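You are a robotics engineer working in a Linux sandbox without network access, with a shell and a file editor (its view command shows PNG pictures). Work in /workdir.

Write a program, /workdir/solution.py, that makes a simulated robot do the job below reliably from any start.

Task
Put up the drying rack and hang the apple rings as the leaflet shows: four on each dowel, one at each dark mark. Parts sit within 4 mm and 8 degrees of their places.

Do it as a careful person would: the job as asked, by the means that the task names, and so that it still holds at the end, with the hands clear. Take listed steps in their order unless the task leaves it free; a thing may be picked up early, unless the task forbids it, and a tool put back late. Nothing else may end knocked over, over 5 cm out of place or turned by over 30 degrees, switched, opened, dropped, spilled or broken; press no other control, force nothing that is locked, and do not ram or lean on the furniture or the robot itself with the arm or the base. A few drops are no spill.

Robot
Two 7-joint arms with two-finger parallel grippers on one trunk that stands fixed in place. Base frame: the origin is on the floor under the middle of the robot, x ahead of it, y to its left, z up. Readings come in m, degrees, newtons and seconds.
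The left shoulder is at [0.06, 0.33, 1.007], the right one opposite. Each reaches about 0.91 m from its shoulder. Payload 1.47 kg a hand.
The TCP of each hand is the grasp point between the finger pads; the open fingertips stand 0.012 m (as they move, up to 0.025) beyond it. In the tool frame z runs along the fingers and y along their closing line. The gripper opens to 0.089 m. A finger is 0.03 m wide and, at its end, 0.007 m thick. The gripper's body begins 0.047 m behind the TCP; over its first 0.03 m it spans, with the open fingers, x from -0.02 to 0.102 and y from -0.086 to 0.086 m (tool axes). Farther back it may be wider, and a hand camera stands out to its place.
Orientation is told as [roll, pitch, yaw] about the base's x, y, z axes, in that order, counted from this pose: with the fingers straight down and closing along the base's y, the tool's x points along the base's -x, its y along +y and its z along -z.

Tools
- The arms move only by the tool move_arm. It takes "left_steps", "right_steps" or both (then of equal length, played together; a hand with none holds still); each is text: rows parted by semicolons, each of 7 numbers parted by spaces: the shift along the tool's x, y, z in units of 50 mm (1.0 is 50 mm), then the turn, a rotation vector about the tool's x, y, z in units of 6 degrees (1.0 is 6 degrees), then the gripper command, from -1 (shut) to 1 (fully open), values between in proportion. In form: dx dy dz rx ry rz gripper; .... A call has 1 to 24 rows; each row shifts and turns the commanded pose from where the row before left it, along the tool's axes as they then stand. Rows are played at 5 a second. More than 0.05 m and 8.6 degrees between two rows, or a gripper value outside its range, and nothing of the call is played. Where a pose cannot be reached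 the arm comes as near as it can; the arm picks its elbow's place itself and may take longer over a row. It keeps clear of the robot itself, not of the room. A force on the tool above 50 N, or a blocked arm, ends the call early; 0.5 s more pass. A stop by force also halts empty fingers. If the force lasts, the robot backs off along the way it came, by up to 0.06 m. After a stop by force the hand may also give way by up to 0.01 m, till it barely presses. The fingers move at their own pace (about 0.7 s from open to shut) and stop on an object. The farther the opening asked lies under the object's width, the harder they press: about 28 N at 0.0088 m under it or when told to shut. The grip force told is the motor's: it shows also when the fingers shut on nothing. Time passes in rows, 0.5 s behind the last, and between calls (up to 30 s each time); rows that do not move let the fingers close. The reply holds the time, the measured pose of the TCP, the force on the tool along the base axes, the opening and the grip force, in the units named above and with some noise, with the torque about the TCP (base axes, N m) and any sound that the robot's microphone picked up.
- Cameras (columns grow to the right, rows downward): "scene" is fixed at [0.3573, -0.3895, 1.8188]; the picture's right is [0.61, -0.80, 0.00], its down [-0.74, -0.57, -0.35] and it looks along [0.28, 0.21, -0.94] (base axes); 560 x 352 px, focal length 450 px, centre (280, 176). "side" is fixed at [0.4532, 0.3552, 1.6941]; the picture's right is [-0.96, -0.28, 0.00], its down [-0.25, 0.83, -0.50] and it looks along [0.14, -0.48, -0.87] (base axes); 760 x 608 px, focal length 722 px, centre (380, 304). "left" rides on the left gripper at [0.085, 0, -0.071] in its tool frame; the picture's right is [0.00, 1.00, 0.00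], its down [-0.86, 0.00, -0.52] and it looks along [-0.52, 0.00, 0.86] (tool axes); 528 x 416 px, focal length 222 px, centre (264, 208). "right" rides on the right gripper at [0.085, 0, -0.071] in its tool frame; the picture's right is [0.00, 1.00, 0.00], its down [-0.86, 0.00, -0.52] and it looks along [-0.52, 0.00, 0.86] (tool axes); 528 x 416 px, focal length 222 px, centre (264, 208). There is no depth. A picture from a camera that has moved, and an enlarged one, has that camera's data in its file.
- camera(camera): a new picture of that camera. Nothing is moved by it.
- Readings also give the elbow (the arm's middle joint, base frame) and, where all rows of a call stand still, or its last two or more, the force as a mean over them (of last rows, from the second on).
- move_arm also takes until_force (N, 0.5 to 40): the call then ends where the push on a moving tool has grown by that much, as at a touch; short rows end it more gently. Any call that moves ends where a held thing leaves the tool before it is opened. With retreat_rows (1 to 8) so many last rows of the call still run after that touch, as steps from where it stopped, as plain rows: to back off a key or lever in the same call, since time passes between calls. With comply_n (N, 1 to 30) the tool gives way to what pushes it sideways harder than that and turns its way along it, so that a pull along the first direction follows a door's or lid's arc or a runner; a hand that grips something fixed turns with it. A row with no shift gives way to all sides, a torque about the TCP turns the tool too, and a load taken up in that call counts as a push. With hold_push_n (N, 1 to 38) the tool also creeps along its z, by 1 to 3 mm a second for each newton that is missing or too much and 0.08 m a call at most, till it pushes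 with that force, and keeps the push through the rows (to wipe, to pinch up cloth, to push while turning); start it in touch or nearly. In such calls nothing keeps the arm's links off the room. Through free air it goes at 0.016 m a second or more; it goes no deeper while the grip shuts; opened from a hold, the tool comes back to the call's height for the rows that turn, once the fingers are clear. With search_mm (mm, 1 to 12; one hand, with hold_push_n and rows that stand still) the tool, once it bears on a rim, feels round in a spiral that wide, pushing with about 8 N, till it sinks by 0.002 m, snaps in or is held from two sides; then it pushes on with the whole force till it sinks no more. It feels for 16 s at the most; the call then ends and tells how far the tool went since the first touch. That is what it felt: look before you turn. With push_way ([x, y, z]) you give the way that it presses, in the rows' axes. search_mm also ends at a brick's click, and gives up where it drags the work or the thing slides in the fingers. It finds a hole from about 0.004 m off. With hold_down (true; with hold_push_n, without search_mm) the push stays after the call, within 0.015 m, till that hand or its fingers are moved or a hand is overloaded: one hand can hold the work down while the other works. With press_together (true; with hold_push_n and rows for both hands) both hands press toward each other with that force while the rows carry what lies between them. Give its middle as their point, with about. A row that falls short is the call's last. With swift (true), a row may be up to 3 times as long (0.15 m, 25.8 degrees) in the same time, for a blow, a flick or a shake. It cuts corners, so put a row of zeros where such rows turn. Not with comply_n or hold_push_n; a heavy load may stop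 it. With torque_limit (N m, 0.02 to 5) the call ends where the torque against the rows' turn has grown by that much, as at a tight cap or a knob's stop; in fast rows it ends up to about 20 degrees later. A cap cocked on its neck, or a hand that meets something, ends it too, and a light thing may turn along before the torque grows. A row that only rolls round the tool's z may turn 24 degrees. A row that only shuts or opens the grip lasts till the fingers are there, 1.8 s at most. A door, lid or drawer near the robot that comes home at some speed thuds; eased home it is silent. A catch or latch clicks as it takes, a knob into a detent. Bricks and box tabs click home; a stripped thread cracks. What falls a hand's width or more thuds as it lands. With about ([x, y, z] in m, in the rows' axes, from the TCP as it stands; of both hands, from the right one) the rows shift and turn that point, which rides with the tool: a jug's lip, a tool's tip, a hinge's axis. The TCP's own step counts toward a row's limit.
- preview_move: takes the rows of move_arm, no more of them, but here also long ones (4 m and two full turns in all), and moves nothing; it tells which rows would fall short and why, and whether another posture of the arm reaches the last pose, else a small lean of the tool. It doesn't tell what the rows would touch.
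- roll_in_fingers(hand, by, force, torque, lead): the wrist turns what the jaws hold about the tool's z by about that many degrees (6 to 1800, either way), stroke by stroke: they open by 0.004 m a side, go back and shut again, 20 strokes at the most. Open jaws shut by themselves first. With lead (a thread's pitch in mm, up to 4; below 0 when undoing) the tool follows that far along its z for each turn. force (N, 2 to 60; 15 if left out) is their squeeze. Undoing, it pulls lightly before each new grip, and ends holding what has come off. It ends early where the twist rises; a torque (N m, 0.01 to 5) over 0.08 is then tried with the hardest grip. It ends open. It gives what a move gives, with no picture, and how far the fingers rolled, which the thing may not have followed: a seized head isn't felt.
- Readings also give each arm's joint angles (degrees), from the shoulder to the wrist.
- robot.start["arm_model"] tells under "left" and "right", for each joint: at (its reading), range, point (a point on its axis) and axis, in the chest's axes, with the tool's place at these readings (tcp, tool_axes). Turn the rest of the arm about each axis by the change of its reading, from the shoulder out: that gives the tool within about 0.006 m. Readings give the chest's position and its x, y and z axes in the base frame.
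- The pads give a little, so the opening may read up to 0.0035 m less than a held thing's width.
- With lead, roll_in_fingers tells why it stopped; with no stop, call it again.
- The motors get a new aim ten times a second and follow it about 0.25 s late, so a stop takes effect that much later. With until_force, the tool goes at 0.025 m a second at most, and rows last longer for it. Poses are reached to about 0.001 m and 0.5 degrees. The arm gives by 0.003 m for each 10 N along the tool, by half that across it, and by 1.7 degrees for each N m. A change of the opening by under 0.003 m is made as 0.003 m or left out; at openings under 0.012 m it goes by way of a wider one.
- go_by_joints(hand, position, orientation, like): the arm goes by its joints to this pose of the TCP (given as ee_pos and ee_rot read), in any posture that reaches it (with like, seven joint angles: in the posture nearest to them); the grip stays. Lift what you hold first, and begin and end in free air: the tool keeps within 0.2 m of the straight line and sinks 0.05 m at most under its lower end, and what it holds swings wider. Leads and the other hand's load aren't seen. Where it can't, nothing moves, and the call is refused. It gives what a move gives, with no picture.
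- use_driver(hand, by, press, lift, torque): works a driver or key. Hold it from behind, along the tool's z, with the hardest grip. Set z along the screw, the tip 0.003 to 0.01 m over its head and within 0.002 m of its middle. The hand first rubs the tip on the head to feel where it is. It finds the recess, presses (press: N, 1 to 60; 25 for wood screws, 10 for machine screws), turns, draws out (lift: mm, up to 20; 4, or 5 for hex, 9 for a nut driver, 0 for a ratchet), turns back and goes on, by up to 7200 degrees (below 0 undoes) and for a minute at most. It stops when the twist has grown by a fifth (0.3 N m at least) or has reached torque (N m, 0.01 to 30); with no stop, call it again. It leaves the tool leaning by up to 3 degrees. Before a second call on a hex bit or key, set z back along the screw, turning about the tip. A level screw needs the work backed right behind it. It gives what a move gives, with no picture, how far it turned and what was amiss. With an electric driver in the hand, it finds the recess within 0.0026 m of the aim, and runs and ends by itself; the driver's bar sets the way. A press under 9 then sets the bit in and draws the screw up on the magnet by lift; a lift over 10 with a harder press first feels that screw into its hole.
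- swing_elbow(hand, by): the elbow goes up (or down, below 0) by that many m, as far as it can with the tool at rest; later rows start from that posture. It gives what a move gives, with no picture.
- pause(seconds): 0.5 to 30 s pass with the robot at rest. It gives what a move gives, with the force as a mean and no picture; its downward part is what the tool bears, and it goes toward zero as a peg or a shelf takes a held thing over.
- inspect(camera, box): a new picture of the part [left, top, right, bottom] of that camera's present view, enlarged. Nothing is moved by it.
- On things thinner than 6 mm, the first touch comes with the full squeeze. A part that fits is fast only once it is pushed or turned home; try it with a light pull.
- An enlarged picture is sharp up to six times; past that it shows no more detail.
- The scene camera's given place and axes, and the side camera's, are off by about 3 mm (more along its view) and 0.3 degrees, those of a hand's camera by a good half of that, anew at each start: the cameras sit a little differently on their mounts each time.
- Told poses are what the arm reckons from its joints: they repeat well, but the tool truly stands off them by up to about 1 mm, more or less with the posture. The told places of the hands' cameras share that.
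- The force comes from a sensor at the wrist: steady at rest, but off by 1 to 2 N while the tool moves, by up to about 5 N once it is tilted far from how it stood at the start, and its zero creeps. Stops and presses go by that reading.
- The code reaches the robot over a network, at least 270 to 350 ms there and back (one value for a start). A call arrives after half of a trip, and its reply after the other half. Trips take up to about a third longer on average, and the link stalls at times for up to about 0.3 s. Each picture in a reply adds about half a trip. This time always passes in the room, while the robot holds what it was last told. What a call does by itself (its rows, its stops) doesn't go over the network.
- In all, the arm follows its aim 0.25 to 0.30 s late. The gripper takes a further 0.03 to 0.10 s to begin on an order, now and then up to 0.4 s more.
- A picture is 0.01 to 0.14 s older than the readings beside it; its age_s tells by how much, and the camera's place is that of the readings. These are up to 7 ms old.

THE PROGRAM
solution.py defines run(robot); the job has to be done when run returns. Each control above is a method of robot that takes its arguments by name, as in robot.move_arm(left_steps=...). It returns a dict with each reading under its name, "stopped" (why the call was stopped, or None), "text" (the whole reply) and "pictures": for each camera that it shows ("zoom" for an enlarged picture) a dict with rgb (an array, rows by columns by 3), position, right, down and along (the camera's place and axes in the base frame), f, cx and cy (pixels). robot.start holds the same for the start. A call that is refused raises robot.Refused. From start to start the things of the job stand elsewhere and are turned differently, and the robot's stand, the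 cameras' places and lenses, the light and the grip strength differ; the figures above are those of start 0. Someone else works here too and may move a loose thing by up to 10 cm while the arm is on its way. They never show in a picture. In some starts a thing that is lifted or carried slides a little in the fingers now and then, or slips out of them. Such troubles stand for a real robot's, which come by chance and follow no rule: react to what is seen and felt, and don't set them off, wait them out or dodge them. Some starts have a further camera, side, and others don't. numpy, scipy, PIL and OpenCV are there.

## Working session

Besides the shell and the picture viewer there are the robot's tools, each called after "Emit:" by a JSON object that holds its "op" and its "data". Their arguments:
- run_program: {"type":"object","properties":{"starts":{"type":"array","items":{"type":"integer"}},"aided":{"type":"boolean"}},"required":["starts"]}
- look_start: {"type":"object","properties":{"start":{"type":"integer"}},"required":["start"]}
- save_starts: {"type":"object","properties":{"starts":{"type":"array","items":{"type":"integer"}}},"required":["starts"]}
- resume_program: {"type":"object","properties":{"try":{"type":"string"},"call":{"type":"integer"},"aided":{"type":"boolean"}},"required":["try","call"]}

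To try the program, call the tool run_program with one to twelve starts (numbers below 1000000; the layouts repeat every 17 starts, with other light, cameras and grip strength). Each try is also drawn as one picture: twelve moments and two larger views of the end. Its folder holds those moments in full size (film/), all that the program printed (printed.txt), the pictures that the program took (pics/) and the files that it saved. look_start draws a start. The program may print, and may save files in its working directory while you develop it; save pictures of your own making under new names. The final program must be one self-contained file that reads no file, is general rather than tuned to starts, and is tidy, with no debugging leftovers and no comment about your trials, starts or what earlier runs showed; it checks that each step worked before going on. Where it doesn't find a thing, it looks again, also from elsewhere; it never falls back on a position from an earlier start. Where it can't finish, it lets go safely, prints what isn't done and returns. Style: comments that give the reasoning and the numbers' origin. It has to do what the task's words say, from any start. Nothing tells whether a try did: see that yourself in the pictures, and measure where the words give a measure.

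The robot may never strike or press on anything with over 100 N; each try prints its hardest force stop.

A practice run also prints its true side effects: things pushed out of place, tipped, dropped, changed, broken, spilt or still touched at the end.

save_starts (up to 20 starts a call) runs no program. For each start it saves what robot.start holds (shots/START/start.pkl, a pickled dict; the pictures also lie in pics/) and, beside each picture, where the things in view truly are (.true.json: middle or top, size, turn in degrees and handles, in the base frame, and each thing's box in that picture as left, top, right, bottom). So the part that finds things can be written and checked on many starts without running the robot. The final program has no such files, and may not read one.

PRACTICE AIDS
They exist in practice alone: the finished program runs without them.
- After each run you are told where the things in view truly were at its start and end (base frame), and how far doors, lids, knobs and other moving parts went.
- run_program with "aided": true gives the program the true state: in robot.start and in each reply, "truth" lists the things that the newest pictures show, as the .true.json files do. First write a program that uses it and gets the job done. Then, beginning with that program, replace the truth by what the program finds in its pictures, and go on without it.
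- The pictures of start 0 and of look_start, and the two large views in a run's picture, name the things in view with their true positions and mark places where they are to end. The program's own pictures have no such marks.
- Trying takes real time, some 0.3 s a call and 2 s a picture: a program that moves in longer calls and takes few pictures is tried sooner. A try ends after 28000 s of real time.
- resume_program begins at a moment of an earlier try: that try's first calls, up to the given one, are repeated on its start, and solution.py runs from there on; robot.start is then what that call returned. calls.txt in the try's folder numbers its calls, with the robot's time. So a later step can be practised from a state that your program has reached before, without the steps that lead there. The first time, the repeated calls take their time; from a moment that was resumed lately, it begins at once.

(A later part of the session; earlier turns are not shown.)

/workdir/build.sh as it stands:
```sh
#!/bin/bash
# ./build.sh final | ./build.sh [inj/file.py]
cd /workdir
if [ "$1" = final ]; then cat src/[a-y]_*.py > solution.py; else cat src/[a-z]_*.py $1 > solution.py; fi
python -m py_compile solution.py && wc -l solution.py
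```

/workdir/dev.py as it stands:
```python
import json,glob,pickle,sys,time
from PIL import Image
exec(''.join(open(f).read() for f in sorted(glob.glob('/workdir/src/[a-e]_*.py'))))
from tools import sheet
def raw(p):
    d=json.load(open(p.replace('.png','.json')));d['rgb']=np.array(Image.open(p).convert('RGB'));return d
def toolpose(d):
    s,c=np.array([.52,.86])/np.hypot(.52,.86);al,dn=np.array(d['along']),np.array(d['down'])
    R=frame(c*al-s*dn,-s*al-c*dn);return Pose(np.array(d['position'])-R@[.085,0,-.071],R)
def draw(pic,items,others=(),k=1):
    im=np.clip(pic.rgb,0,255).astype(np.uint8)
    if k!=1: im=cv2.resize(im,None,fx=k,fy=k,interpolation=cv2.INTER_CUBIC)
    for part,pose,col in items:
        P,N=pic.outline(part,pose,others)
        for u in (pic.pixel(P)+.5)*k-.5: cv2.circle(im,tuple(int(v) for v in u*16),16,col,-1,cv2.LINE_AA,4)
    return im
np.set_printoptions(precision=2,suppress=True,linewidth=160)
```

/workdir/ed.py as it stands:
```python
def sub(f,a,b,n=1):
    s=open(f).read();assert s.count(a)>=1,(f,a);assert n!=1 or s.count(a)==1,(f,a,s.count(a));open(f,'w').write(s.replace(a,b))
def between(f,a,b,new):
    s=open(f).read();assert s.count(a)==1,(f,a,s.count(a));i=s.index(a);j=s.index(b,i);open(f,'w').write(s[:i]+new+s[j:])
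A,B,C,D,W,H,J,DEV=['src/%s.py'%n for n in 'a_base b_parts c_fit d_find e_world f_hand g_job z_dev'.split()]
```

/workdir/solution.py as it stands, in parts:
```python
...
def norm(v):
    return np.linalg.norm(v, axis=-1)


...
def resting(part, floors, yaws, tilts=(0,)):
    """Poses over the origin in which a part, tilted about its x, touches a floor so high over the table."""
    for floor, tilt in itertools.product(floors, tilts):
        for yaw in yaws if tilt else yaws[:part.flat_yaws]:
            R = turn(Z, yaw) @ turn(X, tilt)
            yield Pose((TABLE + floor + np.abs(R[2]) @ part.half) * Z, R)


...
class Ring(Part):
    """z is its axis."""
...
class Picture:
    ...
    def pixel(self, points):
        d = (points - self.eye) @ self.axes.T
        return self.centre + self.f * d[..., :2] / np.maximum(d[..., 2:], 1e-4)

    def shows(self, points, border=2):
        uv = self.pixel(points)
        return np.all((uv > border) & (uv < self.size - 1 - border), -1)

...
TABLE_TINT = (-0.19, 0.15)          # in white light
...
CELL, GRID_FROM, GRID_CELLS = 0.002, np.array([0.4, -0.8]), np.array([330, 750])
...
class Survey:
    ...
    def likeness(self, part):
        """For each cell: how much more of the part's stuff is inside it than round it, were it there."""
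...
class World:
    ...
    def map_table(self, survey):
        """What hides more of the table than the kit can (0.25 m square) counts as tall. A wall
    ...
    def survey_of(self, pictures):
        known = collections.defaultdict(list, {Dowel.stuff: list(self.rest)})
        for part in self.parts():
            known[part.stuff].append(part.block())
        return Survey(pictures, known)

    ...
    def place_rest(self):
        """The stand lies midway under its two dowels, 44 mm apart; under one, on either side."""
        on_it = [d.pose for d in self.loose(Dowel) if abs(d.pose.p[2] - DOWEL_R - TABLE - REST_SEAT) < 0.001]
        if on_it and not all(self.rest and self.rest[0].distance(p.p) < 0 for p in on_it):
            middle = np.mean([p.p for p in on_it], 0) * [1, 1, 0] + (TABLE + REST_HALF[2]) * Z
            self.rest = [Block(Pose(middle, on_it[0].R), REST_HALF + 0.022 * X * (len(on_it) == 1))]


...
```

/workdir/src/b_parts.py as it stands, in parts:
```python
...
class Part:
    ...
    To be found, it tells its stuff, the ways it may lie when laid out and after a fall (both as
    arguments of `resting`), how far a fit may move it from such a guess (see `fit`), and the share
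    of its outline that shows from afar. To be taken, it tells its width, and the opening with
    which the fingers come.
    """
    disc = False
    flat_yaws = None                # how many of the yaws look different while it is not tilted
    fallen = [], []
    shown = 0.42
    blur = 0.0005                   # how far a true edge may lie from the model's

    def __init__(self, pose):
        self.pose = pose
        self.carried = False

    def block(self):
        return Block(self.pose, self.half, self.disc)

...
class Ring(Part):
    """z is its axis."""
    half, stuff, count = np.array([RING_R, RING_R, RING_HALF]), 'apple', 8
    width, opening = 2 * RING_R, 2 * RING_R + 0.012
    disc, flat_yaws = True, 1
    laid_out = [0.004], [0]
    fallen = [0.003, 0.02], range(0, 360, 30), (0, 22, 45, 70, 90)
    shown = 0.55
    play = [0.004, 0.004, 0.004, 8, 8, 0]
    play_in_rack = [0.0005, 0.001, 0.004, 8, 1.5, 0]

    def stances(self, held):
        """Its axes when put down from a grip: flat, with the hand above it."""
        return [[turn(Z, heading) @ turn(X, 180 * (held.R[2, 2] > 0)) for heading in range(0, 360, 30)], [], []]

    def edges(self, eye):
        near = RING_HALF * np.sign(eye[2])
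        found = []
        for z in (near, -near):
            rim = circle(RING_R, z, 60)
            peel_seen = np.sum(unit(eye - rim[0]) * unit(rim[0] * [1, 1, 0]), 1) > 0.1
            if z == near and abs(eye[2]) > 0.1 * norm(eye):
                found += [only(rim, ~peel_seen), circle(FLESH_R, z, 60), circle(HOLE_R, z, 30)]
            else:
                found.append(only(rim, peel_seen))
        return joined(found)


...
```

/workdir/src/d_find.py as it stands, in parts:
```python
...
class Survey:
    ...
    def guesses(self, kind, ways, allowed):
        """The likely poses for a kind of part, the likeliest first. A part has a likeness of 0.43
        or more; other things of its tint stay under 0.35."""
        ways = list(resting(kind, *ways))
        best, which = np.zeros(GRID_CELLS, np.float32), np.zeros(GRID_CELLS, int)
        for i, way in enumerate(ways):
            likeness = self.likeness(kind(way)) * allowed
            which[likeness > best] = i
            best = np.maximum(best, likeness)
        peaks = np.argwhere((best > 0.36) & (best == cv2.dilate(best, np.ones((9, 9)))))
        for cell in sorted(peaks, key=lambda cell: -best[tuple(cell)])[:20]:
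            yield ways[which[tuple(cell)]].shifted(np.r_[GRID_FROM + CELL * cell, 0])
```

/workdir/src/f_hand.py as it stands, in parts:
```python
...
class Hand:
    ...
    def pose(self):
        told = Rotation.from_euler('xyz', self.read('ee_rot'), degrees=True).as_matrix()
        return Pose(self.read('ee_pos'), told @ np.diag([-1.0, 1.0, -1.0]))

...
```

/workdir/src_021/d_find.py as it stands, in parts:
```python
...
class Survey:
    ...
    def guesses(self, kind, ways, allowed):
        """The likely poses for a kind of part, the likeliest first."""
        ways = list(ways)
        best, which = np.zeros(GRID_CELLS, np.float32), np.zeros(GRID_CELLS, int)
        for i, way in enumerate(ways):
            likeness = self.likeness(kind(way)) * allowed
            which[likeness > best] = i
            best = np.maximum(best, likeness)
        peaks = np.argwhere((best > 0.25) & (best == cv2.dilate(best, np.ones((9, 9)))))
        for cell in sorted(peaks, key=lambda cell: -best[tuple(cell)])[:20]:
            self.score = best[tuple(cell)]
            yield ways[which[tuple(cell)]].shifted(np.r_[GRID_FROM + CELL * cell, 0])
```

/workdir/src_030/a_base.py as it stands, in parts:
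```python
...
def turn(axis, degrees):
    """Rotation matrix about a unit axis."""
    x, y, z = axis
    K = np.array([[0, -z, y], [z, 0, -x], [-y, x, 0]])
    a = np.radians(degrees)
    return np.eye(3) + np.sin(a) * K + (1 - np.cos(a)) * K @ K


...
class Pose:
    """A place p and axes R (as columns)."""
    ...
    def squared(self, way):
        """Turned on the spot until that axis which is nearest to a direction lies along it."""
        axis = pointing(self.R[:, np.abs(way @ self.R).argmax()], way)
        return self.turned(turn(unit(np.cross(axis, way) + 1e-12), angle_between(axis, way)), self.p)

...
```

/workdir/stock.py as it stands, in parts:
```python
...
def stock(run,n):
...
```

```bash
cd /workdir && tail -60 runs/032_start106/log.txt; cat lk.py
```

```text
  815   m100 inspect_row s Dowel ok 0.78 96 moved [0.7 0.2 0.2] 0.2 axis [-1.9 88.1 0.0]
  815   m101 inspect_row s Ring ok 0.74 47 moved [0.6 0.4 0.3] 0.6 axis [-2.1 87.9 0.3]
  815   m102 inspect_row s Ring ok 0.71 120 moved [0.8 0.3 0.2] 1.6 axis [-0.7 89.1 0.5]
  815   m103 inspect_row s Ring ok 0.81 129 moved [-0.0 0.3 0.0] 0.3 axis [-3.4 86.6 0.2]
  815   errors -1 [0.2] [41.7 41.5 42.2] [0.4 1.3 1.5] 3
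  815   errors -1 [0.2] [41.7 41.5 42.2] [0.4 1.3 1.5] 3
  815 > move_hung_ring right Dowel Ring ndarray
  825   m104 move_hung_ring m Ring ok 0.84 46 moved [-0.3 -0.5 0.5] 0.3 axis [-1.8 88.2 0.2]
  828   guarded True went [25.2 0.2 -42.5] left [-0.0 -0.2 -0.2] dF [-0.4 0.0 -0.3] T [-10.0 -4.0 -2.0]
  830   grasp True 0.0088 13.1 J [29.0 28.0 -6.0 107.0 -27.0 19.0 46.0]
  842 > move_hung_ring right Dowel Ring ndarray
  845   m105 move_hung_ring m Ring ok 0.84 46 moved [0.5 -0.4 0.7] 0.9 axis [-1.7 88.3 0.3]
  848   guarded True went [24.7 0.5 -43.6] left [0.1 0.3 0.4] dF [0.2 0.1 -0.2] T [-7.0 -6.0 0.0]
  851   grasp True 0.0084 19.7 J [32.0 31.0 -6.0 102.0 -28.0 22.0 51.0]
  863 > move_hung_ring left Dowel Ring ndarray
  869   m106 move_hung_ring m Ring ok 0.90 46 moved [-0.1 -0.6 0.6] 0.7 axis [-2.7 87.3 0.1]
  872   guarded True went [25.1 -0.5 -41.7] left [-0.1 0.3 -0.8] dF [0.2 0.0 0.5] T [-2.0 5.0 2.0]
  874   grasp True 0.0084 19.7 J [35.0 33.0 -5.0 98.0 -30.0 26.0 57.0]
  890   m107 find_base_again m Base ok 0.80 130 moved [1.0 0.7 0.0] 0.1 axis [-2.1 87.9 0.0]
  890   m108 inspect_row s Dowel ok 0.69 96 moved [0.1 0.2 -0.2] 0.0 axis [-2.0 88.0 0.0]
  890   m109 inspect_row s Ring ok 0.71 120 moved [-0.6 0.8 -0.2] 0.4 axis [-2.0 87.9 0.4]
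  890   m110 inspect_row s Ring ok 0.80 47 moved [-0.5 -0.4 -0.1] 0.5 axis [-2.4 87.6 -0.1]
  890   m111 inspect_row s Ring ok 0.69 119 moved [-0.6 0.0 -0.2] 0.5 axis [-1.8 88.1 0.4]
  890   errors -1 [0.4] [0.9 -0.3 0.1] [0.4 0.4 0.5] 0
  890 > look_over_rack
  890 > survey list
  898   hop left True [40.0 0.0 0.0 117.0 -35.0 40.0 63.0] [-10.0 0.0 10.0 -0.0 0.0 0.0 -0.0]
  903   hop right True [6.0 3.0 -0.0 118.0 -8.0 25.0 13.0] [-9.0 -0.0 9.0 0.0 -1.0 0.0 1.0]
  908   m112 drop_moved m Base ok 0.78 844 moved [-0.6 -1.5 0.0] 0.4 axis [-1.7 88.3 0.0]
  908   stock 9 6 missing ['Ring'] gone []
  912   m113 find_base_again m Base ok 0.80 129 moved [-0.4 0.7 0.0] 0.3 axis [-2.0 88.0 0.0]
  912   rack found
  912   stock 10 6 missing ['Ring'] gone []
  942   m114 drop_moved m Base ok 0.70 1529 moved [0.5 -0.5 0.0] 0.3 axis [-1.7 88.3 0.0]
  942   stock 11 12 missing ['Ring'] gone []
  947   m115 find_base_again m Base ok 0.81 135 moved [-0.7 0.7 0.0] 0.2 axis [-1.9 88.1 0.0]
  947   rack found
  947   stock 12 12 missing ['Ring'] gone []
  965   hop left True [19.0 1.0 -0.0 132.0 -38.0 18.0 53.0] [-9.0 0.0 9.0 -0.0 -1.0 -0.0 0.0]
  980   m116 drop_moved m Base ok 0.63 2279 moved [0.7 -0.7 0.0] 0.2 axis [-1.7 88.3 0.0]
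  980   stock 13 18 missing ['Ring'] gone []
  985   m117 find_base_again m Base ok 0.81 132 moved [-0.4 0.4 0.0] 0.2 axis [-1.9 88.1 0.0]
  985   rack found
  985   stock 14 18 missing ['Ring'] gone []
  985   m118 find_base_again m Base ok 0.79 125 moved [-0.1 0.1 0.0] 0.0 axis [-1.9 88.1 0.0]
  985   m119 inspect_row s Dowel ok 0.80 83 moved [0.2 0.0 -0.1] 0.1 axis [-1.6 88.4 0.0]
  985   m120 inspect_row s Ring ok 0.76 117 moved [0.2 -0.5 -0.2] 0.4 axis [-1.7 88.3 0.3]
  985   m121 inspect_row s Ring ok 0.76 48 moved [0.4 -0.6 -0.0] 1.0 axis [-0.2 89.5 0.5]
  985   m122 inspect_row s Ring ok 0.77 118 moved [0.5 -0.5 -0.1] 0.6 axis [-1.7 88.2 0.4]
  985   m123 inspect_row s Ring ok 0.82 126 moved [0.1 -0.5 -0.2] 0.4 axis [-1.9 88.1 0.2]
  985   errors 1 [0.4] [1.3 0.5 0.9 0.7] [0.4 1.9 0.4 0.2] 0
  985   m124 find_base_again m Base ok 0.79 121 moved [0.0 -0.0 0.0] 0.0 axis [-2.0 88.0 0.0]
  985   m125 inspect_row s Dowel ok 0.69 97 moved [0.0 0.1 0.1] 0.0 axis [-2.0 88.0 0.0]
  985   m126 inspect_row s Ring ok 0.76 120 moved [-1.0 -0.2 0.0] 0.4 axis [-1.8 88.2 0.1]
  985   m127 inspect_row s Ring ok 0.76 47 moved [0.0 0.1 0.2] 0.4 axis [-2.2 87.8 -0.0]
  985   m128 inspect_row s Ring ok 0.75 47 moved [0.4 0.0 -0.3] 1.2 axis [-0.8 89.1 0.3]
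  985   errors -1 [0.5] [0.8 -0.2 0.1] [0.2 0.2 1.2] 0
  985 > finish
not done: the near dowel lacks rings
 1000 finished
from stock import *
run,n=sys.argv[1],int(sys.argv[2]);kind=globals()[sys.argv[3]];c=np.array(eval(sys.argv[4]))
w,P,T=stock(run,n);w.place_rest()
S=w.survey_of(P);w.map_table(S)
cell=np.rint((c[:2]-GRID_FROM)/CELL).astype(int);print('table',w.table[tuple(cell)])
for ways in (kind.laid_out,kind.fallen):
    best=max(((S.likeness(kind(g))[cell[0]-3:cell[0]+4,cell[1]-3:cell[1]+4].max(),g.p[2],g.R[:,2].round(2).tolist()) for g in resting(kind,*ways)));print(best)
    for g in S.guesses(kind,ways,w.table):
        f=max((fit(kind(t),P,kind(g).play,.005,w.others(None)) for t in kind(g).twins()),key=lambda f:f[1]);print('  ',(g.p*1e3).round(),g.R[:,2].round(2),'%.2f'%f[1],f[2],w.is_vacant(kind(f[0])),(f[0].p*1e3).round())
ims=[]
for p,s in zip(P,S.stuffs):
    if p.shows(c[None])[0]:
        u,v=p.pixel(c[None])[0].astype(int);cut=lambda a:cv2.resize(np.pad(a,((50,50),(50,50),(0,0)))[v:v+100,u:u+100],None,fx=2,fy=2)
        ims.append(np.vstack([cut(p.rgb.clip(0,255).astype(np.uint8)),cut((np.dstack([s['dark wood'],s['light wood'],s['apple']])*255).astype(np.uint8))]))
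sheet(ims[:7],7,'pics/f.png',1)
```

```bash
cd /workdir && sed -n 430,800p src/g_job.py
```

```text
                  for height, before in ((-0.035, 0.1), (-0.03, 0.03), (0.025, 0.03))),
                *(self.holding_at(holder, grip, row, height) for height in (self.RAISED, 0))]

    def grip_depth(self, holder):
        return DOWEL_HALF - abs(holder.held.pose.local(holder.pose.at(self.PAD_CORNER))[1])

    def hold_level(self, holder, row):
        """Bring the held dowel to where it is threaded: level, over its forks."""
        dowel = holder.held
        station, laid = (self.holding_at(holder, holder.load[dowel], row, height) for height in (self.RAISED, 0))
        ends = [[0, s * DOWEL_HALF, 0] for s in SIDES]
        off = norm(dowel.pose.at(ends) - (station * holder.load[dowel]).at(ends)).max()
        if off > 0.02:
            holder.travel(station, then=[laid], pace=0.02)
        elif off > 0.0015:
            holder.move(station, pace=0.004)

    def measure_dowel(self, holder, *pictures):
        """See how the dowel sits in the fingers. The holder's camera lies in the plane in which it
        can swing, so once rings hide the marks, a picture from elsewhere is needed too."""
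        dowel, pads = holder.held, holder.pose.at(self.PAD_CORNER)
        swung = [dowel.pose.turned(turn(holder.pose.R[:, 1], a), pads) for a in (-4, -2, 2, 4) if pictures]
        lengthwise = 0.003 * (len(holder.load) == 1)        # only the marks tell that
        if not holder.measure_grip([holder.look_at(dowel), *pictures], [0.003, lengthwise, 0.003, 1.5, 0, 1.5], 0.006, swung):
            raise Trouble('the dowel sits badly in the fingers')

    def sight_tip(self, holder, picture):
        """Find the dowel's free tip through a ring's hole, and swing the dowel's pose to match."""
        dowel, pads = holder.held, holder.pose.at(self.PAD_CORNER)
        out = pointing(dowel.pose.R[:, 1], -holder.side * Y)
        tip = Tip(Pose(dowel.pose.p + DOWEL_HALF * out, frame(out, Z)))
        starts = [tip.pose * Pose([x, y, 0]) for x, y in itertools.product(np.arange(-0.004, 0.0041, 0.002), repeat=2)]
        pose, support, _ = best_fit(tip, [picture], [0.004, 0.004, 0, 0, 0, 0], 0.002, (), starts)
        if support > 0.55:
            swing = np.cross(unit(tip.pose.p - pads), unit(pose.p - pads))
            holder.regrip(dowel.pose.turned(turn_by(np.degrees(swing)), pads))
        return support > 0.55

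    def lay(self, holder, row):
        world, dowel = self.world, holder.held

        def tool(height):
            return self.holding_at(holder, holder.load[dowel], row, height)
        self.hold_level(holder, row)
        self.measure_dowel(holder, self.overlook(holder.other))
        holder.move(tool(0.013), pace=0.008)
        holder.settle(tool(0.013))
        holder.move(tool(0.0005), pace=0.002, guard=3)
        if not world.dowel_in(row):
            holder.move(tool(self.RAISED), pace=0.008)
            raise Trouble('the dowel does not go into the forks')
        holder.release(dowel.opening)
        holder.move(holder.pose.shifted(0.04 * holder.side * world.base.pose.R[:, 1]), pace=0.015)

    def shift_of(self, row):
        return self.world.base.bed(row).local(self.world.dowel_in(row).pose.p)[1]

    def grip_in_forks(self, hand, row, deep):
        """Come in from the side and take a dowel's end where it stands out of its post."""
        dowel = self.world.dowel_in(row)
        # 1 mm high, so that the closing fingers lift the dowel rather than press on the post.
        grip = self.end_grip(dowel.pose, hand.side, deep, self.ROLL, 0.004).shifted(0.001 * Z)
        aside = grip.shifted((deep + 0.014) * hand.side * self.world.base.pose.R[:, 1])
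        hand.open(dowel.opening)
        hand.travel(aside, then=[grip])
        hand.settle(aside)
        if not hand.move(grip, pace=0.004, guard=3) and hand.pose.gap_to(grip)[0] > 0.003:
            raise Trouble('the hand met something on its way to the dowel')
        hand.settle(grip)
        if not hand.grasp(dowel):
            raise Trouble('the fingers missed the dowel')
        return grip

    def shift_dowel(self, holder, row, goal):
        """Carry a dowel along in its forks by its very end. Slid instead, it would drag the loose posts askew."""
        along, shift = self.world.base.pose.R[:, 1], self.shift_of(row)
        hand = holder if min(holder.side * shift, holder.side * goal) > -0.004 else holder.other
        grip = self.grip_in_forks(hand, row, self.GRIP_SHORT + min(0, hand.side * shift, hand.side * goal * (hand is holder)))
        there = grip.shifted(((goal if hand is holder else 0) - shift) * along)
        hand.move(grip.shifted(0.002 * Z), there.shifted(0.002 * Z), pace=0.004)
        hand.settle(there.shifted(0.002 * Z))
        hand.move(there.shifted(-0.0005 * Z), pace=0.002, guard=3)
        hand.release(Dowel.opening)
        hand.move(hand.pose.shifted(0.03 * hand.side * along), pace=0.015)

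    def lift_dowel(self, holder, row):
        """Take a dowel out of its forks again, to thread the rings that it lacks."""
        if holder.other.load:
            return self.set_down(holder.other)
        self.inspect_row(holder.other, row)
        goal = holder.side * (self.GRIP_DEEP - self.GRIP_SHORT)
        if abs(self.shift_of(row) - goal) > 0.002:
            return self.shift_dowel(holder, row, goal)
        self.grip_in_forks(holder, row, self.GRIP_DEEP)
        holder.move(holder.pose.shifted(self.RAISED * Z), pace=0.006)

    # -- rings

    def ring_grip(self, ring, up, heading, tilt, sunk):
        """Across the ring, with the pads' lowest corner `sunk` under its middle plane; at a steep
        tilt that corner is just past its centre."""
        axes = frame(up, X + 0.01 * Y) @ turn(Z, heading)
        corner = ring.pose.p + axes @ [0.0015 - 0.014 * max(0, 1 - tilt / 45), 0, -sunk]
        return placing([-0.015, 0, fingertip(ring.width)], axes @ leaning(0, tilt), corner)

    def take_ring(self, hand, mark):
        """False if a ring first had to be put where it can be taken."""
        world = self.world

        def farness(ring):
            return 100 * norm(ring.pose.p - self.turning_place(hand))

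        def onward(ring, grip):
            held = grip.inverse() * ring.pose
            stops = self.threading(hand, ring, held, mark)
            return stops and [self.ring_level(hand, held), *stops]

        def grips(ring):
            """The steep tilt lets the dowel pass the camera later on."""
            for heading, tilt, sunk in itertools.product(range(-75, 76, 15), (57, 52, 46), (0.003, 0.001)):
                grip = self.ring_grip(ring, pointing(ring.pose.R[:, 2], Z), heading, tilt, sunk)
                cost = farness(ring) + abs(heading + 15 * hand.side) / 20 + (57 - tilt) / 3 + 4 * (sunk < 0.003)
                yield Option(cost, from_above(grip), ring, partial(onward, ring, grip))

        def any_grips(ring):
            for face, heading, tilt in itertools.product((1, -1), range(-180, 180, 15), (0, 20, 35, 50)):
                grip = self.ring_grip(ring, face * ring.pose.R[:, 2], heading, tilt, 0.003)
                if grip.R[2, 2] < -0.5:
                    yield farness(ring) - 2 * grip.R[0, 0], grip
        if not self.pick(hand, world.loose(Ring), grips):
            if not self.fetch(hand, world.loose(Ring), any_grips):
                self.give_up(hand, Ring)
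            return False
        held = hand.load[hand.held]
        hand.go(self.ring_level(hand, held), then=self.threading(hand, hand.held, held, mark) or (), pace=0.025)
        return True

    def turning_place(self, hand):
        """Where a ring is turned upright: beside the rack, low, and far from the table's edge."""
        return self.world.base.pose.at([0, hand.side * 0.21, 0.045])

    def ring_level(self, hand, held):
        heading = heading_of(self.world.base.pose.R[:, 0]) - 15 * hand.side
        R = turn(Z, heading) @ frame(pointing(held.R[:, 2], X), Z).T
        return placing(held.p, R, self.turning_place(hand) - 0.018 * Z)

    def threading(self, hand, ring, held, mark):
        """The stops by which a ring, held so, is slid over the free tip to a mark (counted toward
        that tip), or None. At the second stop the camera sees the tip through the ring's hole."""
        dowel = hand.other.held
        out = pointing(dowel.pose.R[:, 1], hand.side * Y)
        axis = pointing(held.R[:, 2], X)
        options = []
        for roll, skew in itertools.product((0, 15, 30, 45), (0, 4, 8, 12)):
            # Tipping the ring a little takes the camera off the dowel's line; it swings back by its weight.
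            R = turn(unit(np.cross(out, Z)), skew) @ frame(out, up_and_near(out, roll)) @ frame(axis, -Z).T
            # The top of the hole is where it will hang.
            at_mark = placing(held.p, R, dowel.pose.p + (mark + HOLE_R * np.sin(np.radians(skew))) * out)
            sighting = placing(held.p + 0.025 * unit(held.p - hand.mount.p), R, dowel.pose.p + DOWEL_HALF * out)
            options.append(Option(abs(roll - 15) / 15 + skew / 2, [
                placing(held.p, R, self.turning_place(hand)), sighting, at_mark.shifted((DOWEL_HALF + 0.02 - mark) * out),
                at_mark, at_mark.shifted(-(HANG - 0.003) * Z), at_mark * Pose(-0.07 * Z)], ring))
        choice = hand.choose(options, ring.opening, load={})
        return choice and choice.stops

    def thread(self, hand, row, mark):
        holder, ring = hand.other, hand.held

        def plan():
            stops = self.threading(hand, ring, hand.load[ring], mark)
            if not stops:
                raise Trouble('the ring cannot be brought to the dowel')
            return stops

        def sight():
            stops = plan()
            if hand.pose.gap_to(stops[1])[1] > 30:
                hand.go(stops[0], then=stops[1:], pace=0.025)
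            hand.travel(stops[1], then=stops[2:], pace=0.02)
            picture = hand.look_at(ring)
            if not hand.measure_grip([picture], [0.002, 0.002, 0.00015, 5, 5, 0]):
                raise Trouble('the ring sits badly in the fingers')
            return self.sight_tip(holder, picture)
        if not sight():
            self.measure_dowel(holder, self.overlook(hand))
            self.hold_level(holder, row)
            sight()
        before_tip, at_mark, lowered, away = plan()[2:]
        hand.settle(before_tip, 0.001)
        hand.move(at_mark, pace=0.018)
        hand.settle(at_mark, 0.0007)
        hand.move(lowered, pace=0.004)
        hand.release(ring.opening)
        ring.pose = holder.held.hanging(hand.side * mark)
        holder.carry(ring)
        hand.move(away, pace=0.02)
        self.look_at_hung_ring(hand, ring)

    def look_at_hung_ring(self, hand, ring):
        holder, dowel = hand.other, hand.other.held
        picture = hand.look_at(ring, dowel)
        if not self.measure_hung_ring(dowel, ring, picture):
            holder.unload(ring)
            raise Trouble('the ring does not hang where it should')
        holder.carry(ring)
        self.measure_dowel(holder, picture)

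    def measure_hung_ring(self, dowel, ring, picture):
        """False, and the ring is forgotten, if it does not hang near its place."""
        station = dowel.station_of(ring.pose.p)
        guesses = [dowel.hanging(station + by, askew) for by in (0, -0.005, 0.005) for askew in (0, -10, 10, -20, 20)]
        if not self.world.seek(ring, [picture], guesses, ring.play_in_rack, 0.005):
            self.world.forget(ring)
            return False
        ring.pose = Pose(dowel.hanging(dowel.station_of(ring.pose.p)).p, ring.pose.R)
        return True

    def move_hung_ring(self, hand, dowel, ring, place):
        """Nip a hung ring's top between its faces, which squares it, and carry it along to a place."""
        along = pointing(dowel.pose.R[:, 1], Y)
        under = dowel.pose.p + dowel.station_of(ring.pose.p) * along
        shift = along * ((place - under) @ along)

        def grips():
            for tilt in (30, 40, 20, 50):
                # The fingertips stay 6 mm from the dowel.
                grip = placing([0, 0, fingertip(2 * RING_HALF) + DOWEL_R + 0.006], leaning(heading_of(along) - 90, tilt), under)
                yield Option(abs(tilt - 30) / 10, [grip * Pose(-0.05 * Z), grip, grip.shifted(shift)], ring)
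        hand.other.make_way()
        hand.open(0.026)
        choice = hand.approach(grips(), hand.asked)
        if not choice:
            raise Trouble('a hung ring cannot be reached')
        above, grip, goal = choice.stops
        hand.settle(above, 0.001)
        # As seen from afar or by the other hand, both places are up to 3 mm off for this one.
        self.world.measure(ring, [hand.look_at(ring)], [0.002, 0.002, 0.003, 5, 2, 0], needed=0.5)
        grip, goal = (pose.shifted(along * (along @ (ring.pose.p - under))) for pose in (grip, goal))
        if not hand.move(grip, guard=3):
            raise Trouble('the hand met something on its way to the hung ring')
        hand.other.unload(ring)
        if not hand.grasp(ring, 2 * RING_HALF):
            raise Trouble('the fingers missed the hung ring')
        hand.move(grip.shifted(0.002 * Z), goal.shifted(0.002 * Z), pace=0.004)
        hand.settle(goal.shifted(0.0005 * Z))
        hand.release(0.02)
        ring.pose = dowel.hanging(dowel.station_of(place))
        hand.move(hand.pose * Pose(-0.05 * Z), pace=0.015)

    # -- truing and checking

    def overlook(self, hand):
        """A picture of the rack from above. The camera looks a little backward, past its fingers."""
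        base = self.world.base.pose
        if abs(base.local(hand.other.pose.p)[1]) < 0.1:
            hand.other.make_way()
        for near, aside in ((0.02, 0.02), (0.04, 0.05), (0.07, 0.1)):
            R = leaning(heading_of(base.R[:, 0]), hand.DOWNWARD - 8)
            goal = placing(hand.mount.p, R, base.at([-near, hand.side * aside, 0.31]))
            if hand.pose.is_near(goal, 0.005, 2) or (hand.postures(goal) and hand.go(goal)):
                picture = hand.look(Block(base, BASE_HALF + [0, 0.02, 0.09]).skin(0.1))
                self.find_base_again(picture)
                return picture
        raise Trouble('the rack cannot be looked at')

    def inspect_row(self, viewer, row):
        world, picture = self.world, self.overlook(viewer)
        dowel = world.dowel_in(row)
        rings = world.rings_on(dowel)
        guesses = [world.base.bed(row) * Pose((self.shift_of(row) + by) * Y) for by in (0, -0.006, 0.006)]
        if not world.seek(dowel, [picture], guesses, dowel.play_in_rack, 0.006):
            world.forget(dowel, *rings)
            raise Trouble('the dowel is not in the forks')
        for ring in rings:
            if not self.measure_hung_ring(dowel, ring, picture):
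                raise Trouble('a ring is not where it was hung')

    def rings_off(self, row, share):
        """The rings that are off by more than a share of the 4 mm and 8 degrees allowed, with their
        places. Where the dowel is not quite centred, they go between the mark and where it should be."""
        bed, half_shift, found = self.world.base.bed(row), self.shift_of(row) / 2, []
        for ring, mark in zip(self.world.rings_on(self.world.dowel_in(row), -row), MARKS):
            place = bed.at([0, -row * mark + half_shift, -HANG])
            turned = angle_between(pointing(ring.pose.R[:, 2], Y), bed.R[:, 1])
            if norm(ring.pose.p - place) + abs(half_shift) > share * 0.004 or turned > share * 8:
                found.append((ring, place))
        return found

    def true_row(self, holder, row):
        """Centre the dowel, and set right each ring that is off by half of what is allowed."""
        for _ in range(4):
            self.inspect_row(holder.other, row)
            if abs(self.shift_of(row)) > 0.0015:
                self.shift_dowel(holder, row, 0)
            elif self.rings_off(row, 0.5):
                for ring, place in self.rings_off(row, 0.5):
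                    self.move_hung_ring(self.hand_on((place - self.world.middle)[1]), self.world.dowel_in(row), ring, place)
            else:
                break
        self.trued.add(row)

    def look_over_rack(self):
        """The last check, with the hands off the work."""
        world = self.world
        if not world.is_complete():
            self.survey([])         # with both hands free, all of the table can be seen
        self.left.make_way()
        for row in ROWS:
            if world.dowel_in(row):
                self.inspect_row(self.right, row)
            lacking = not world.dowel_in(row) or (world.loose(Ring) and not world.is_full(row))
            if lacking or abs(self.shift_of(row)) > 0.0025 or self.rings_off(row, 0.7):
                self.trued.discard(row)
        self.checked = self.trued == set(ROWS)


def run(robot):
    Job(robot).do()
```

```bash
cd /workdir && grep -n "stock\|TROUBLE\|thing" runs/032_start106/log.txt | head -50; python lk.py 032_start106 13 Ring "[0.731,-0.265,0.785]"
```

```text
3:   14   stock 0 2 missing ['Post', 'Dowel', 'Ring', 'Mat'] gone []
7:   31   stock 1 8 missing [] gone []
73:  309 ! left stopped in row 8 (left hand): the held thing left the tool; the commanded pose is now the measured one
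74:  311 TROUBLE a hand lost what it held @ travel go_low move check
81:  326   stock 2 5 missing [] gone []
82:  326     thing Ring new [808.2 164.0 754.5] z [0.0 -0.0 1.0]
182:  709 ! right stopped in row 1 (right hand): the held thing left the tool; the commanded pose is now the measured one
183:  710 TROUBLE a hand lost what it held @ travel go_low move check
190:  727   stock 3 5 missing ['Ring'] gone []
193:  730   stock 4 5 missing ['Ring'] gone []
195:  745   stock 5 8 missing ['Ring'] gone []
198:  749   stock 6 8 missing ['Ring'] gone []
200:  766   stock 7 11 missing ['Ring'] gone []
203:  770   stock 8 11 missing ['Ring'] gone []
248:  908   stock 9 6 missing ['Ring'] gone []
251:  912   stock 10 6 missing ['Ring'] gone []
253:  942   stock 11 12 missing ['Ring'] gone []
256:  947   stock 12 12 missing ['Ring'] gone []
259:  980   stock 13 18 missing ['Ring'] gone []
262:  985   stock 14 18 missing ['Ring'] gone []
table 1
(np.float32(0.06592929), np.float64(0.7585), [0.0, 0.0, 1.0])
(np.float32(0.33064428), np.float64(0.7986022381235997), [0.0, -0.94, 0.34])
```

View /workdir/pics/f.png

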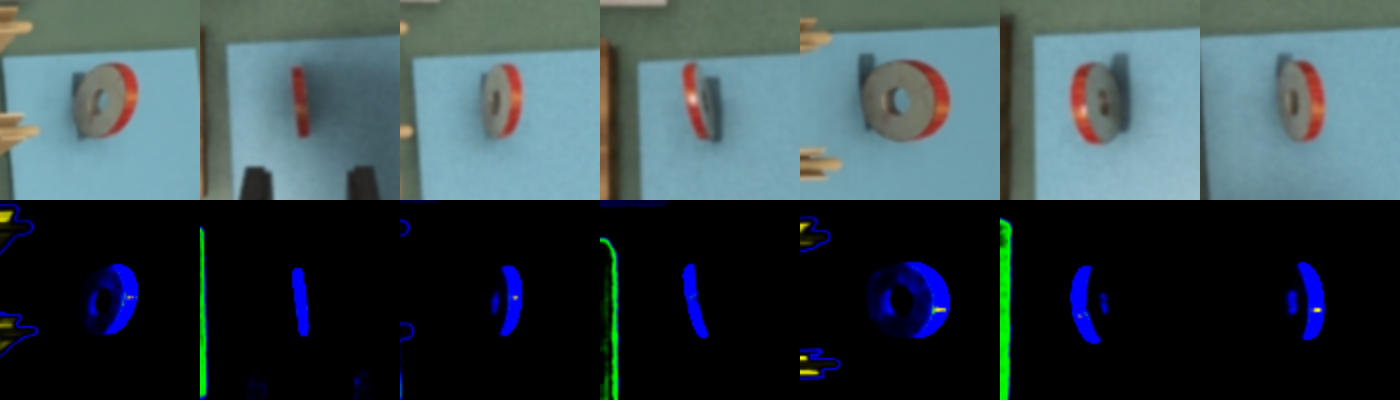

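```bash
cd /workdir && cat stock.py; cat > u1.py <<'E'
from stock import *
import solution as S_
c=np.array([0.731,-0.265,0.785])
for n in (4,6,8,10,12,14):
    w,P,T=stock('032_start106',n);w.place_rest()
    S=w.survey_of(P);w.map_table(S)
    cell=np.rint((c[:2]-GRID_FROM)/CELL).astype(int)
    res=[]
    mx=np.zeros(GRID_CELLS)
    for g in resting(Ring,*Ring.fallen):
        L=S.likeness(Ring(g))*w.table
        res.append((L[cell[0]-5:cell[0]+6,cell[1]-5:cell[1]+6].max().round(2),g.p[2].round(3),g.R[:,2].round(2).tolist()))
        L[cell[0]-25:cell[0]+26,cell[1]-25:cell[1]+26]=0; mx=np.maximum(mx,L)
    print(n,len(P),sorted(res)[-3:],'elsewhere',mx.max().round(2),GRID_FROM+CELL*np.array(np.unravel_index(mx.argmax(),mx.shape)))
    if n==4:
        for p in P:
            q=c+[0,0.0045,0.018]
            if p.shows(q[None])[0]:
                u,v=p.pixel(q[None])[0].astype(int)
                tint=-np.diff(np.log(p.rgb+4)); table=np.array(TABLE_TINT,np.float32)
                for radius in (0.1,0.06,0.04):
                    near=norm(tint-table)<radius; table=tint[near].mean(0) if near.any() else table
                q=c+[0.018,0.0045,0];u2,v2=p.pixel(q[None])[0].astype(int)
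                print((tint[v,u]-table).round(2),(tint[v2,u2]-table).round(2))
E
python u1.py
```

```text
from dev import *
import os
NAME={Base:'rack base',Mat:'blue',Post:'forked',Dowel:'wooden dowel',Ring:'apple'}
_J={}
def files(run):
    if run not in _J: _J[run]={f:json.load(open(f)) for f in glob.glob('runs/%s/pics/*.json'%run) if not f.endswith('true.json')}
    return _J[run]
def pic(run,p,after=''):
    c=sorted(f for f,d in files(run).items() if abs(d['f']-p['f'])<.06 and norm(np.array(d['position'])-p['told'])<1.5e-4 and abs(d['cx']-p['cx'])+abs(d['cy']-p['cy'])<.2 and f>after)
    P=Picture(raw(c[0].replace('.json','.png')),Pose(p['eye'],p['axes'].T),[Block(Pose(a,R),h,d) for a,R,h,d in p['hands']]);P.file=c[0];return P
def stock(run,n):
    S=pickle.load(open('runs/%s/stock.pkl'%run,'rb'));after='';prev=[]
    for s in S[:n+1]:
        same=prev and len(s['pics'])>=len(prev) and all(norm(a['eye']-b['eye'])==0 for a,b in zip(prev,s['pics']))
        if not same: P=[]
        for p in s['pics'][len(P):]:
            P.append(pic(run,p,after));after=P[-1].file
        prev=s['pics']
    w=World();w.bare=s['bare'].copy()
    for k,p,R,c in s['things']:
        t=globals()[k](Pose(p,R));t.carried=c;w.things.append(t)
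    if w.base: w.middle=w.base.pose.p
    T=list({(t['name'],tuple(t['centre'])):t for t in s['truth'] if 'centre' in t}.values())
    return w,P,T
def crops(P,c,half=60,k=2.5,items=()):
    ims=[];c=np.array(c)
    for p in P:
        if p.shows(c[None])[0]:
            u,v=p.pixel(c[None])[0].astype(int);im=draw(p,items,(),k);h=int(half*k);u,v=int(u*k),int(v*k)
            ims.append(np.pad(im,((h,h),(h,h),(0,0)))[v:v+2*h,u:u+2*h])
    return ims
4 5 [(np.float32(0.27), np.float64(0.799), [0.0, -0.94, 0.34]), (np.float32(0.34), np.float64(0.799), [0.0, -1.0, 0.0]), (np.float32(0.34), np.float64(0.799), [0.0, 1.0, 0.0])] elsewhere 0.25 [1.04 0.29]
[ 0.09 -0.1 ] [ 0.09 -0.08]
[ 0.79 -0.12] [0.98 0.  ]
[ 0.16 -0.1 ] [ 0.09 -0.09]
[0.93 0.16] [ 0.29 -0.14]
6 8 [(np.float32(0.34), np.float64(0.799), [0.0, -1.0, 0.0]), (np.float32(0.34), np.float64(0.799), [0.0, 1.0, 0.0]), (np.float32(0.35), np.float64(0.799), [0.0, -0.94, 0.34])] elsewhere 0.26 [0.98 0.2 ]
8 11 [(np.float32(0.33), np.float64(0.799), [0.0, -0.94, 0.34]), (np.float32(0.34), np.float64(0.799), [0.0, -1.0, 0.0]), (np.float32(0.34), np.float64(0.799), [0.0, 1.0, 0.0])] elsewhere 0.23 [0.65 0.18]
10 6 [(np.float32(0.31), np.float64(0.799), [0.0, -0.94, 0.34]), (np.float32(0.37), np.float64(0.799), [0.0, -1.0, 0.0]), (np.float32(0.37), np.float64(0.799), [0.0, 1.0, 0.0])] elsewhere 0.18 [0.86 0.67]
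12 12 [(np.float32(0.33), np.float64(0.799), [0.0, -1.0, 0.0]), (np.float32(0.33), np.float64(0.799), [0.0, 1.0, 0.0]), (np.float32(0.34), np.float64(0.799), [0.0, -0.94, 0.34])] elsewhere 0.17 [0.86 0.67]
14 18 [(np.float32(0.33), np.float64(0.799), [0.0, -1.0, 0.0]), (np.float32(0.33), np.float64(0.799), [0.0, -0.94, 0.34]), (np.float32(0.33), np.float64(0.799), [0.0, 1.0, 0.0])] elsewhere 0.17 [0.86 0.67]
```

```bash
cd /workdir && rm -rf src_032 && cp -r src src_032 && cat > e1.py <<'E'
from ed import *
sub(D,'''        """The likely poses for a kind of part, the likeliest first. A part has a likeness of 0.43
        or more; other things of its tint stay under 0.35."""''','''        """The likely poses for a kind of part, the likeliest first."""''')
sub(D,"(best > 0.36)","(best > kind.likeness)")
sub(B,'''    shown = 0.42
''','''    likeness = 0.36                 # a part has 0.43 or more, other things of its tint under 0.35
    shown = 0.42
''')
sub(B,'''    shown = 0.55
    play = [0.004, 0.004, 0.004, 8, 8, 0]
    play_in_rack = [0.0005, 0.001, 0.004, 8, 1.5, 0]
''','''    likeness = 0.22                 # on its rim, its faces take the ground's tint; only the peel counts
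    shown = 0.55
    play = [0.004, 0.004, 0.004, 8, 8, 0]
    play_in_rack = [0.0005, 0.001, 0.004, 8, 1.5, 0]

    def twins(self):
        if abs(self.pose.R[2, 2]) > 0.5:
            return [self.pose]
        return [Pose(self.pose.p - lower * Z, turn(Z, yaw) @ self.pose.squared(Z).R)
                for lower in (0, 0.007, 0.014) for yaw in (0, -12, 12)] + [self.pose]
''')
E
python e1.py && ./build.sh && for n in 4 6 8 10; do python lk.py 032_start106 $n Ring "[0.731,-0.265,0.785]"; done
```

```text
2341 solution.py
table 1
(np.float32(0.12504733), np.float64(0.7585), [0.0, 0.0, 1.0])
   [940. 202. 758.] [0. 0. 1.] 0.15 182 True [940. 202. 758.]
   [946. 218. 758.] [0. 0. 1.] 0.17 135 True [943. 216. 763.]
(np.float32(0.336136), np.float64(0.7988000000000001), [0.0, 1.0, 0.0])
   [ 726. -264.  799.] [ 0. -1.  0.] 0.65 489 True [ 731. -263.  785.]
   [1044.  288.  782.] [ 0.87 -0.5   0.  ] 0.56 51 True [1038.  291.  785.]
   [1042.  224.  782.] [-0.81  0.47  0.34] 0.71 149 True [1039.  230.  777.]
   [942. 202. 777.] [ 0.71 -0.    0.71] 0.23 23 True [941. 203. 777.]
   [646. 186. 782.] [-0.94  0.    0.34] 0.66 25 True [645. 182. 770.]
   [642. 240. 782.] [-0.94  0.    0.34] 0.60 9 True [650. 240. 774.]
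table 1
(np.float32(0.103470124), np.float64(0.7585), [0.0, 0.0, 1.0])
(np.float32(0.34511065), np.float64(0.7986022381235997), [0.0, -0.94, 0.34])
   [ 726. -266.  799.] [ 0.   -0.94  0.34] 0.65 929 True [ 731. -263.  785.]
   [984. 198. 782.] [-0.47  0.81  0.34] 0.34 171 True [985. 199. 785.]
   [920. 194. 774.] [0. 0. 1.] 0.15 325 True [921. 197. 773.]
   [646. 184. 782.] [-0.94  0.    0.34] 0.24 48 True [647. 180. 787.]
   [1044.  288.  782.] [ 0.87 -0.5   0.  ] 0.48 79 True [1039.  293.  785.]
   [1042.  224.  782.] [-0.81  0.47  0.34] 0.35 204 True [1036.  223.  777.]
   [642. 240. 782.] [-0.94  0.    0.34] 0.41 26 True [644. 239. 781.]
table 1
(np.float32(0.08860186), np.float64(0.7585), [0.0, 0.0, 1.0])
(np.float32(0.34038827), np.float64(0.7988000000000001), [0.0, 1.0, 0.0])
   [ 726. -264.  799.] [ 0. -1.  0.] 0.67 1279 True [ 731. -263.  785.]
   [646. 182. 782.] [-0.94  0.    0.34] 0.19 83 True [652. 175. 780.]
table 1
(np.float32(0.086135685), np.float64(0.7585), [0.0, 0.0, 1.0])
(np.float32(0.37123248), np.float64(0.7988000000000001), [0.0, 1.0, 0.0])
   [ 726. -264.  799.] [ 0. -1.  0.] 0.68 539 True [ 730. -263.  787.]
```

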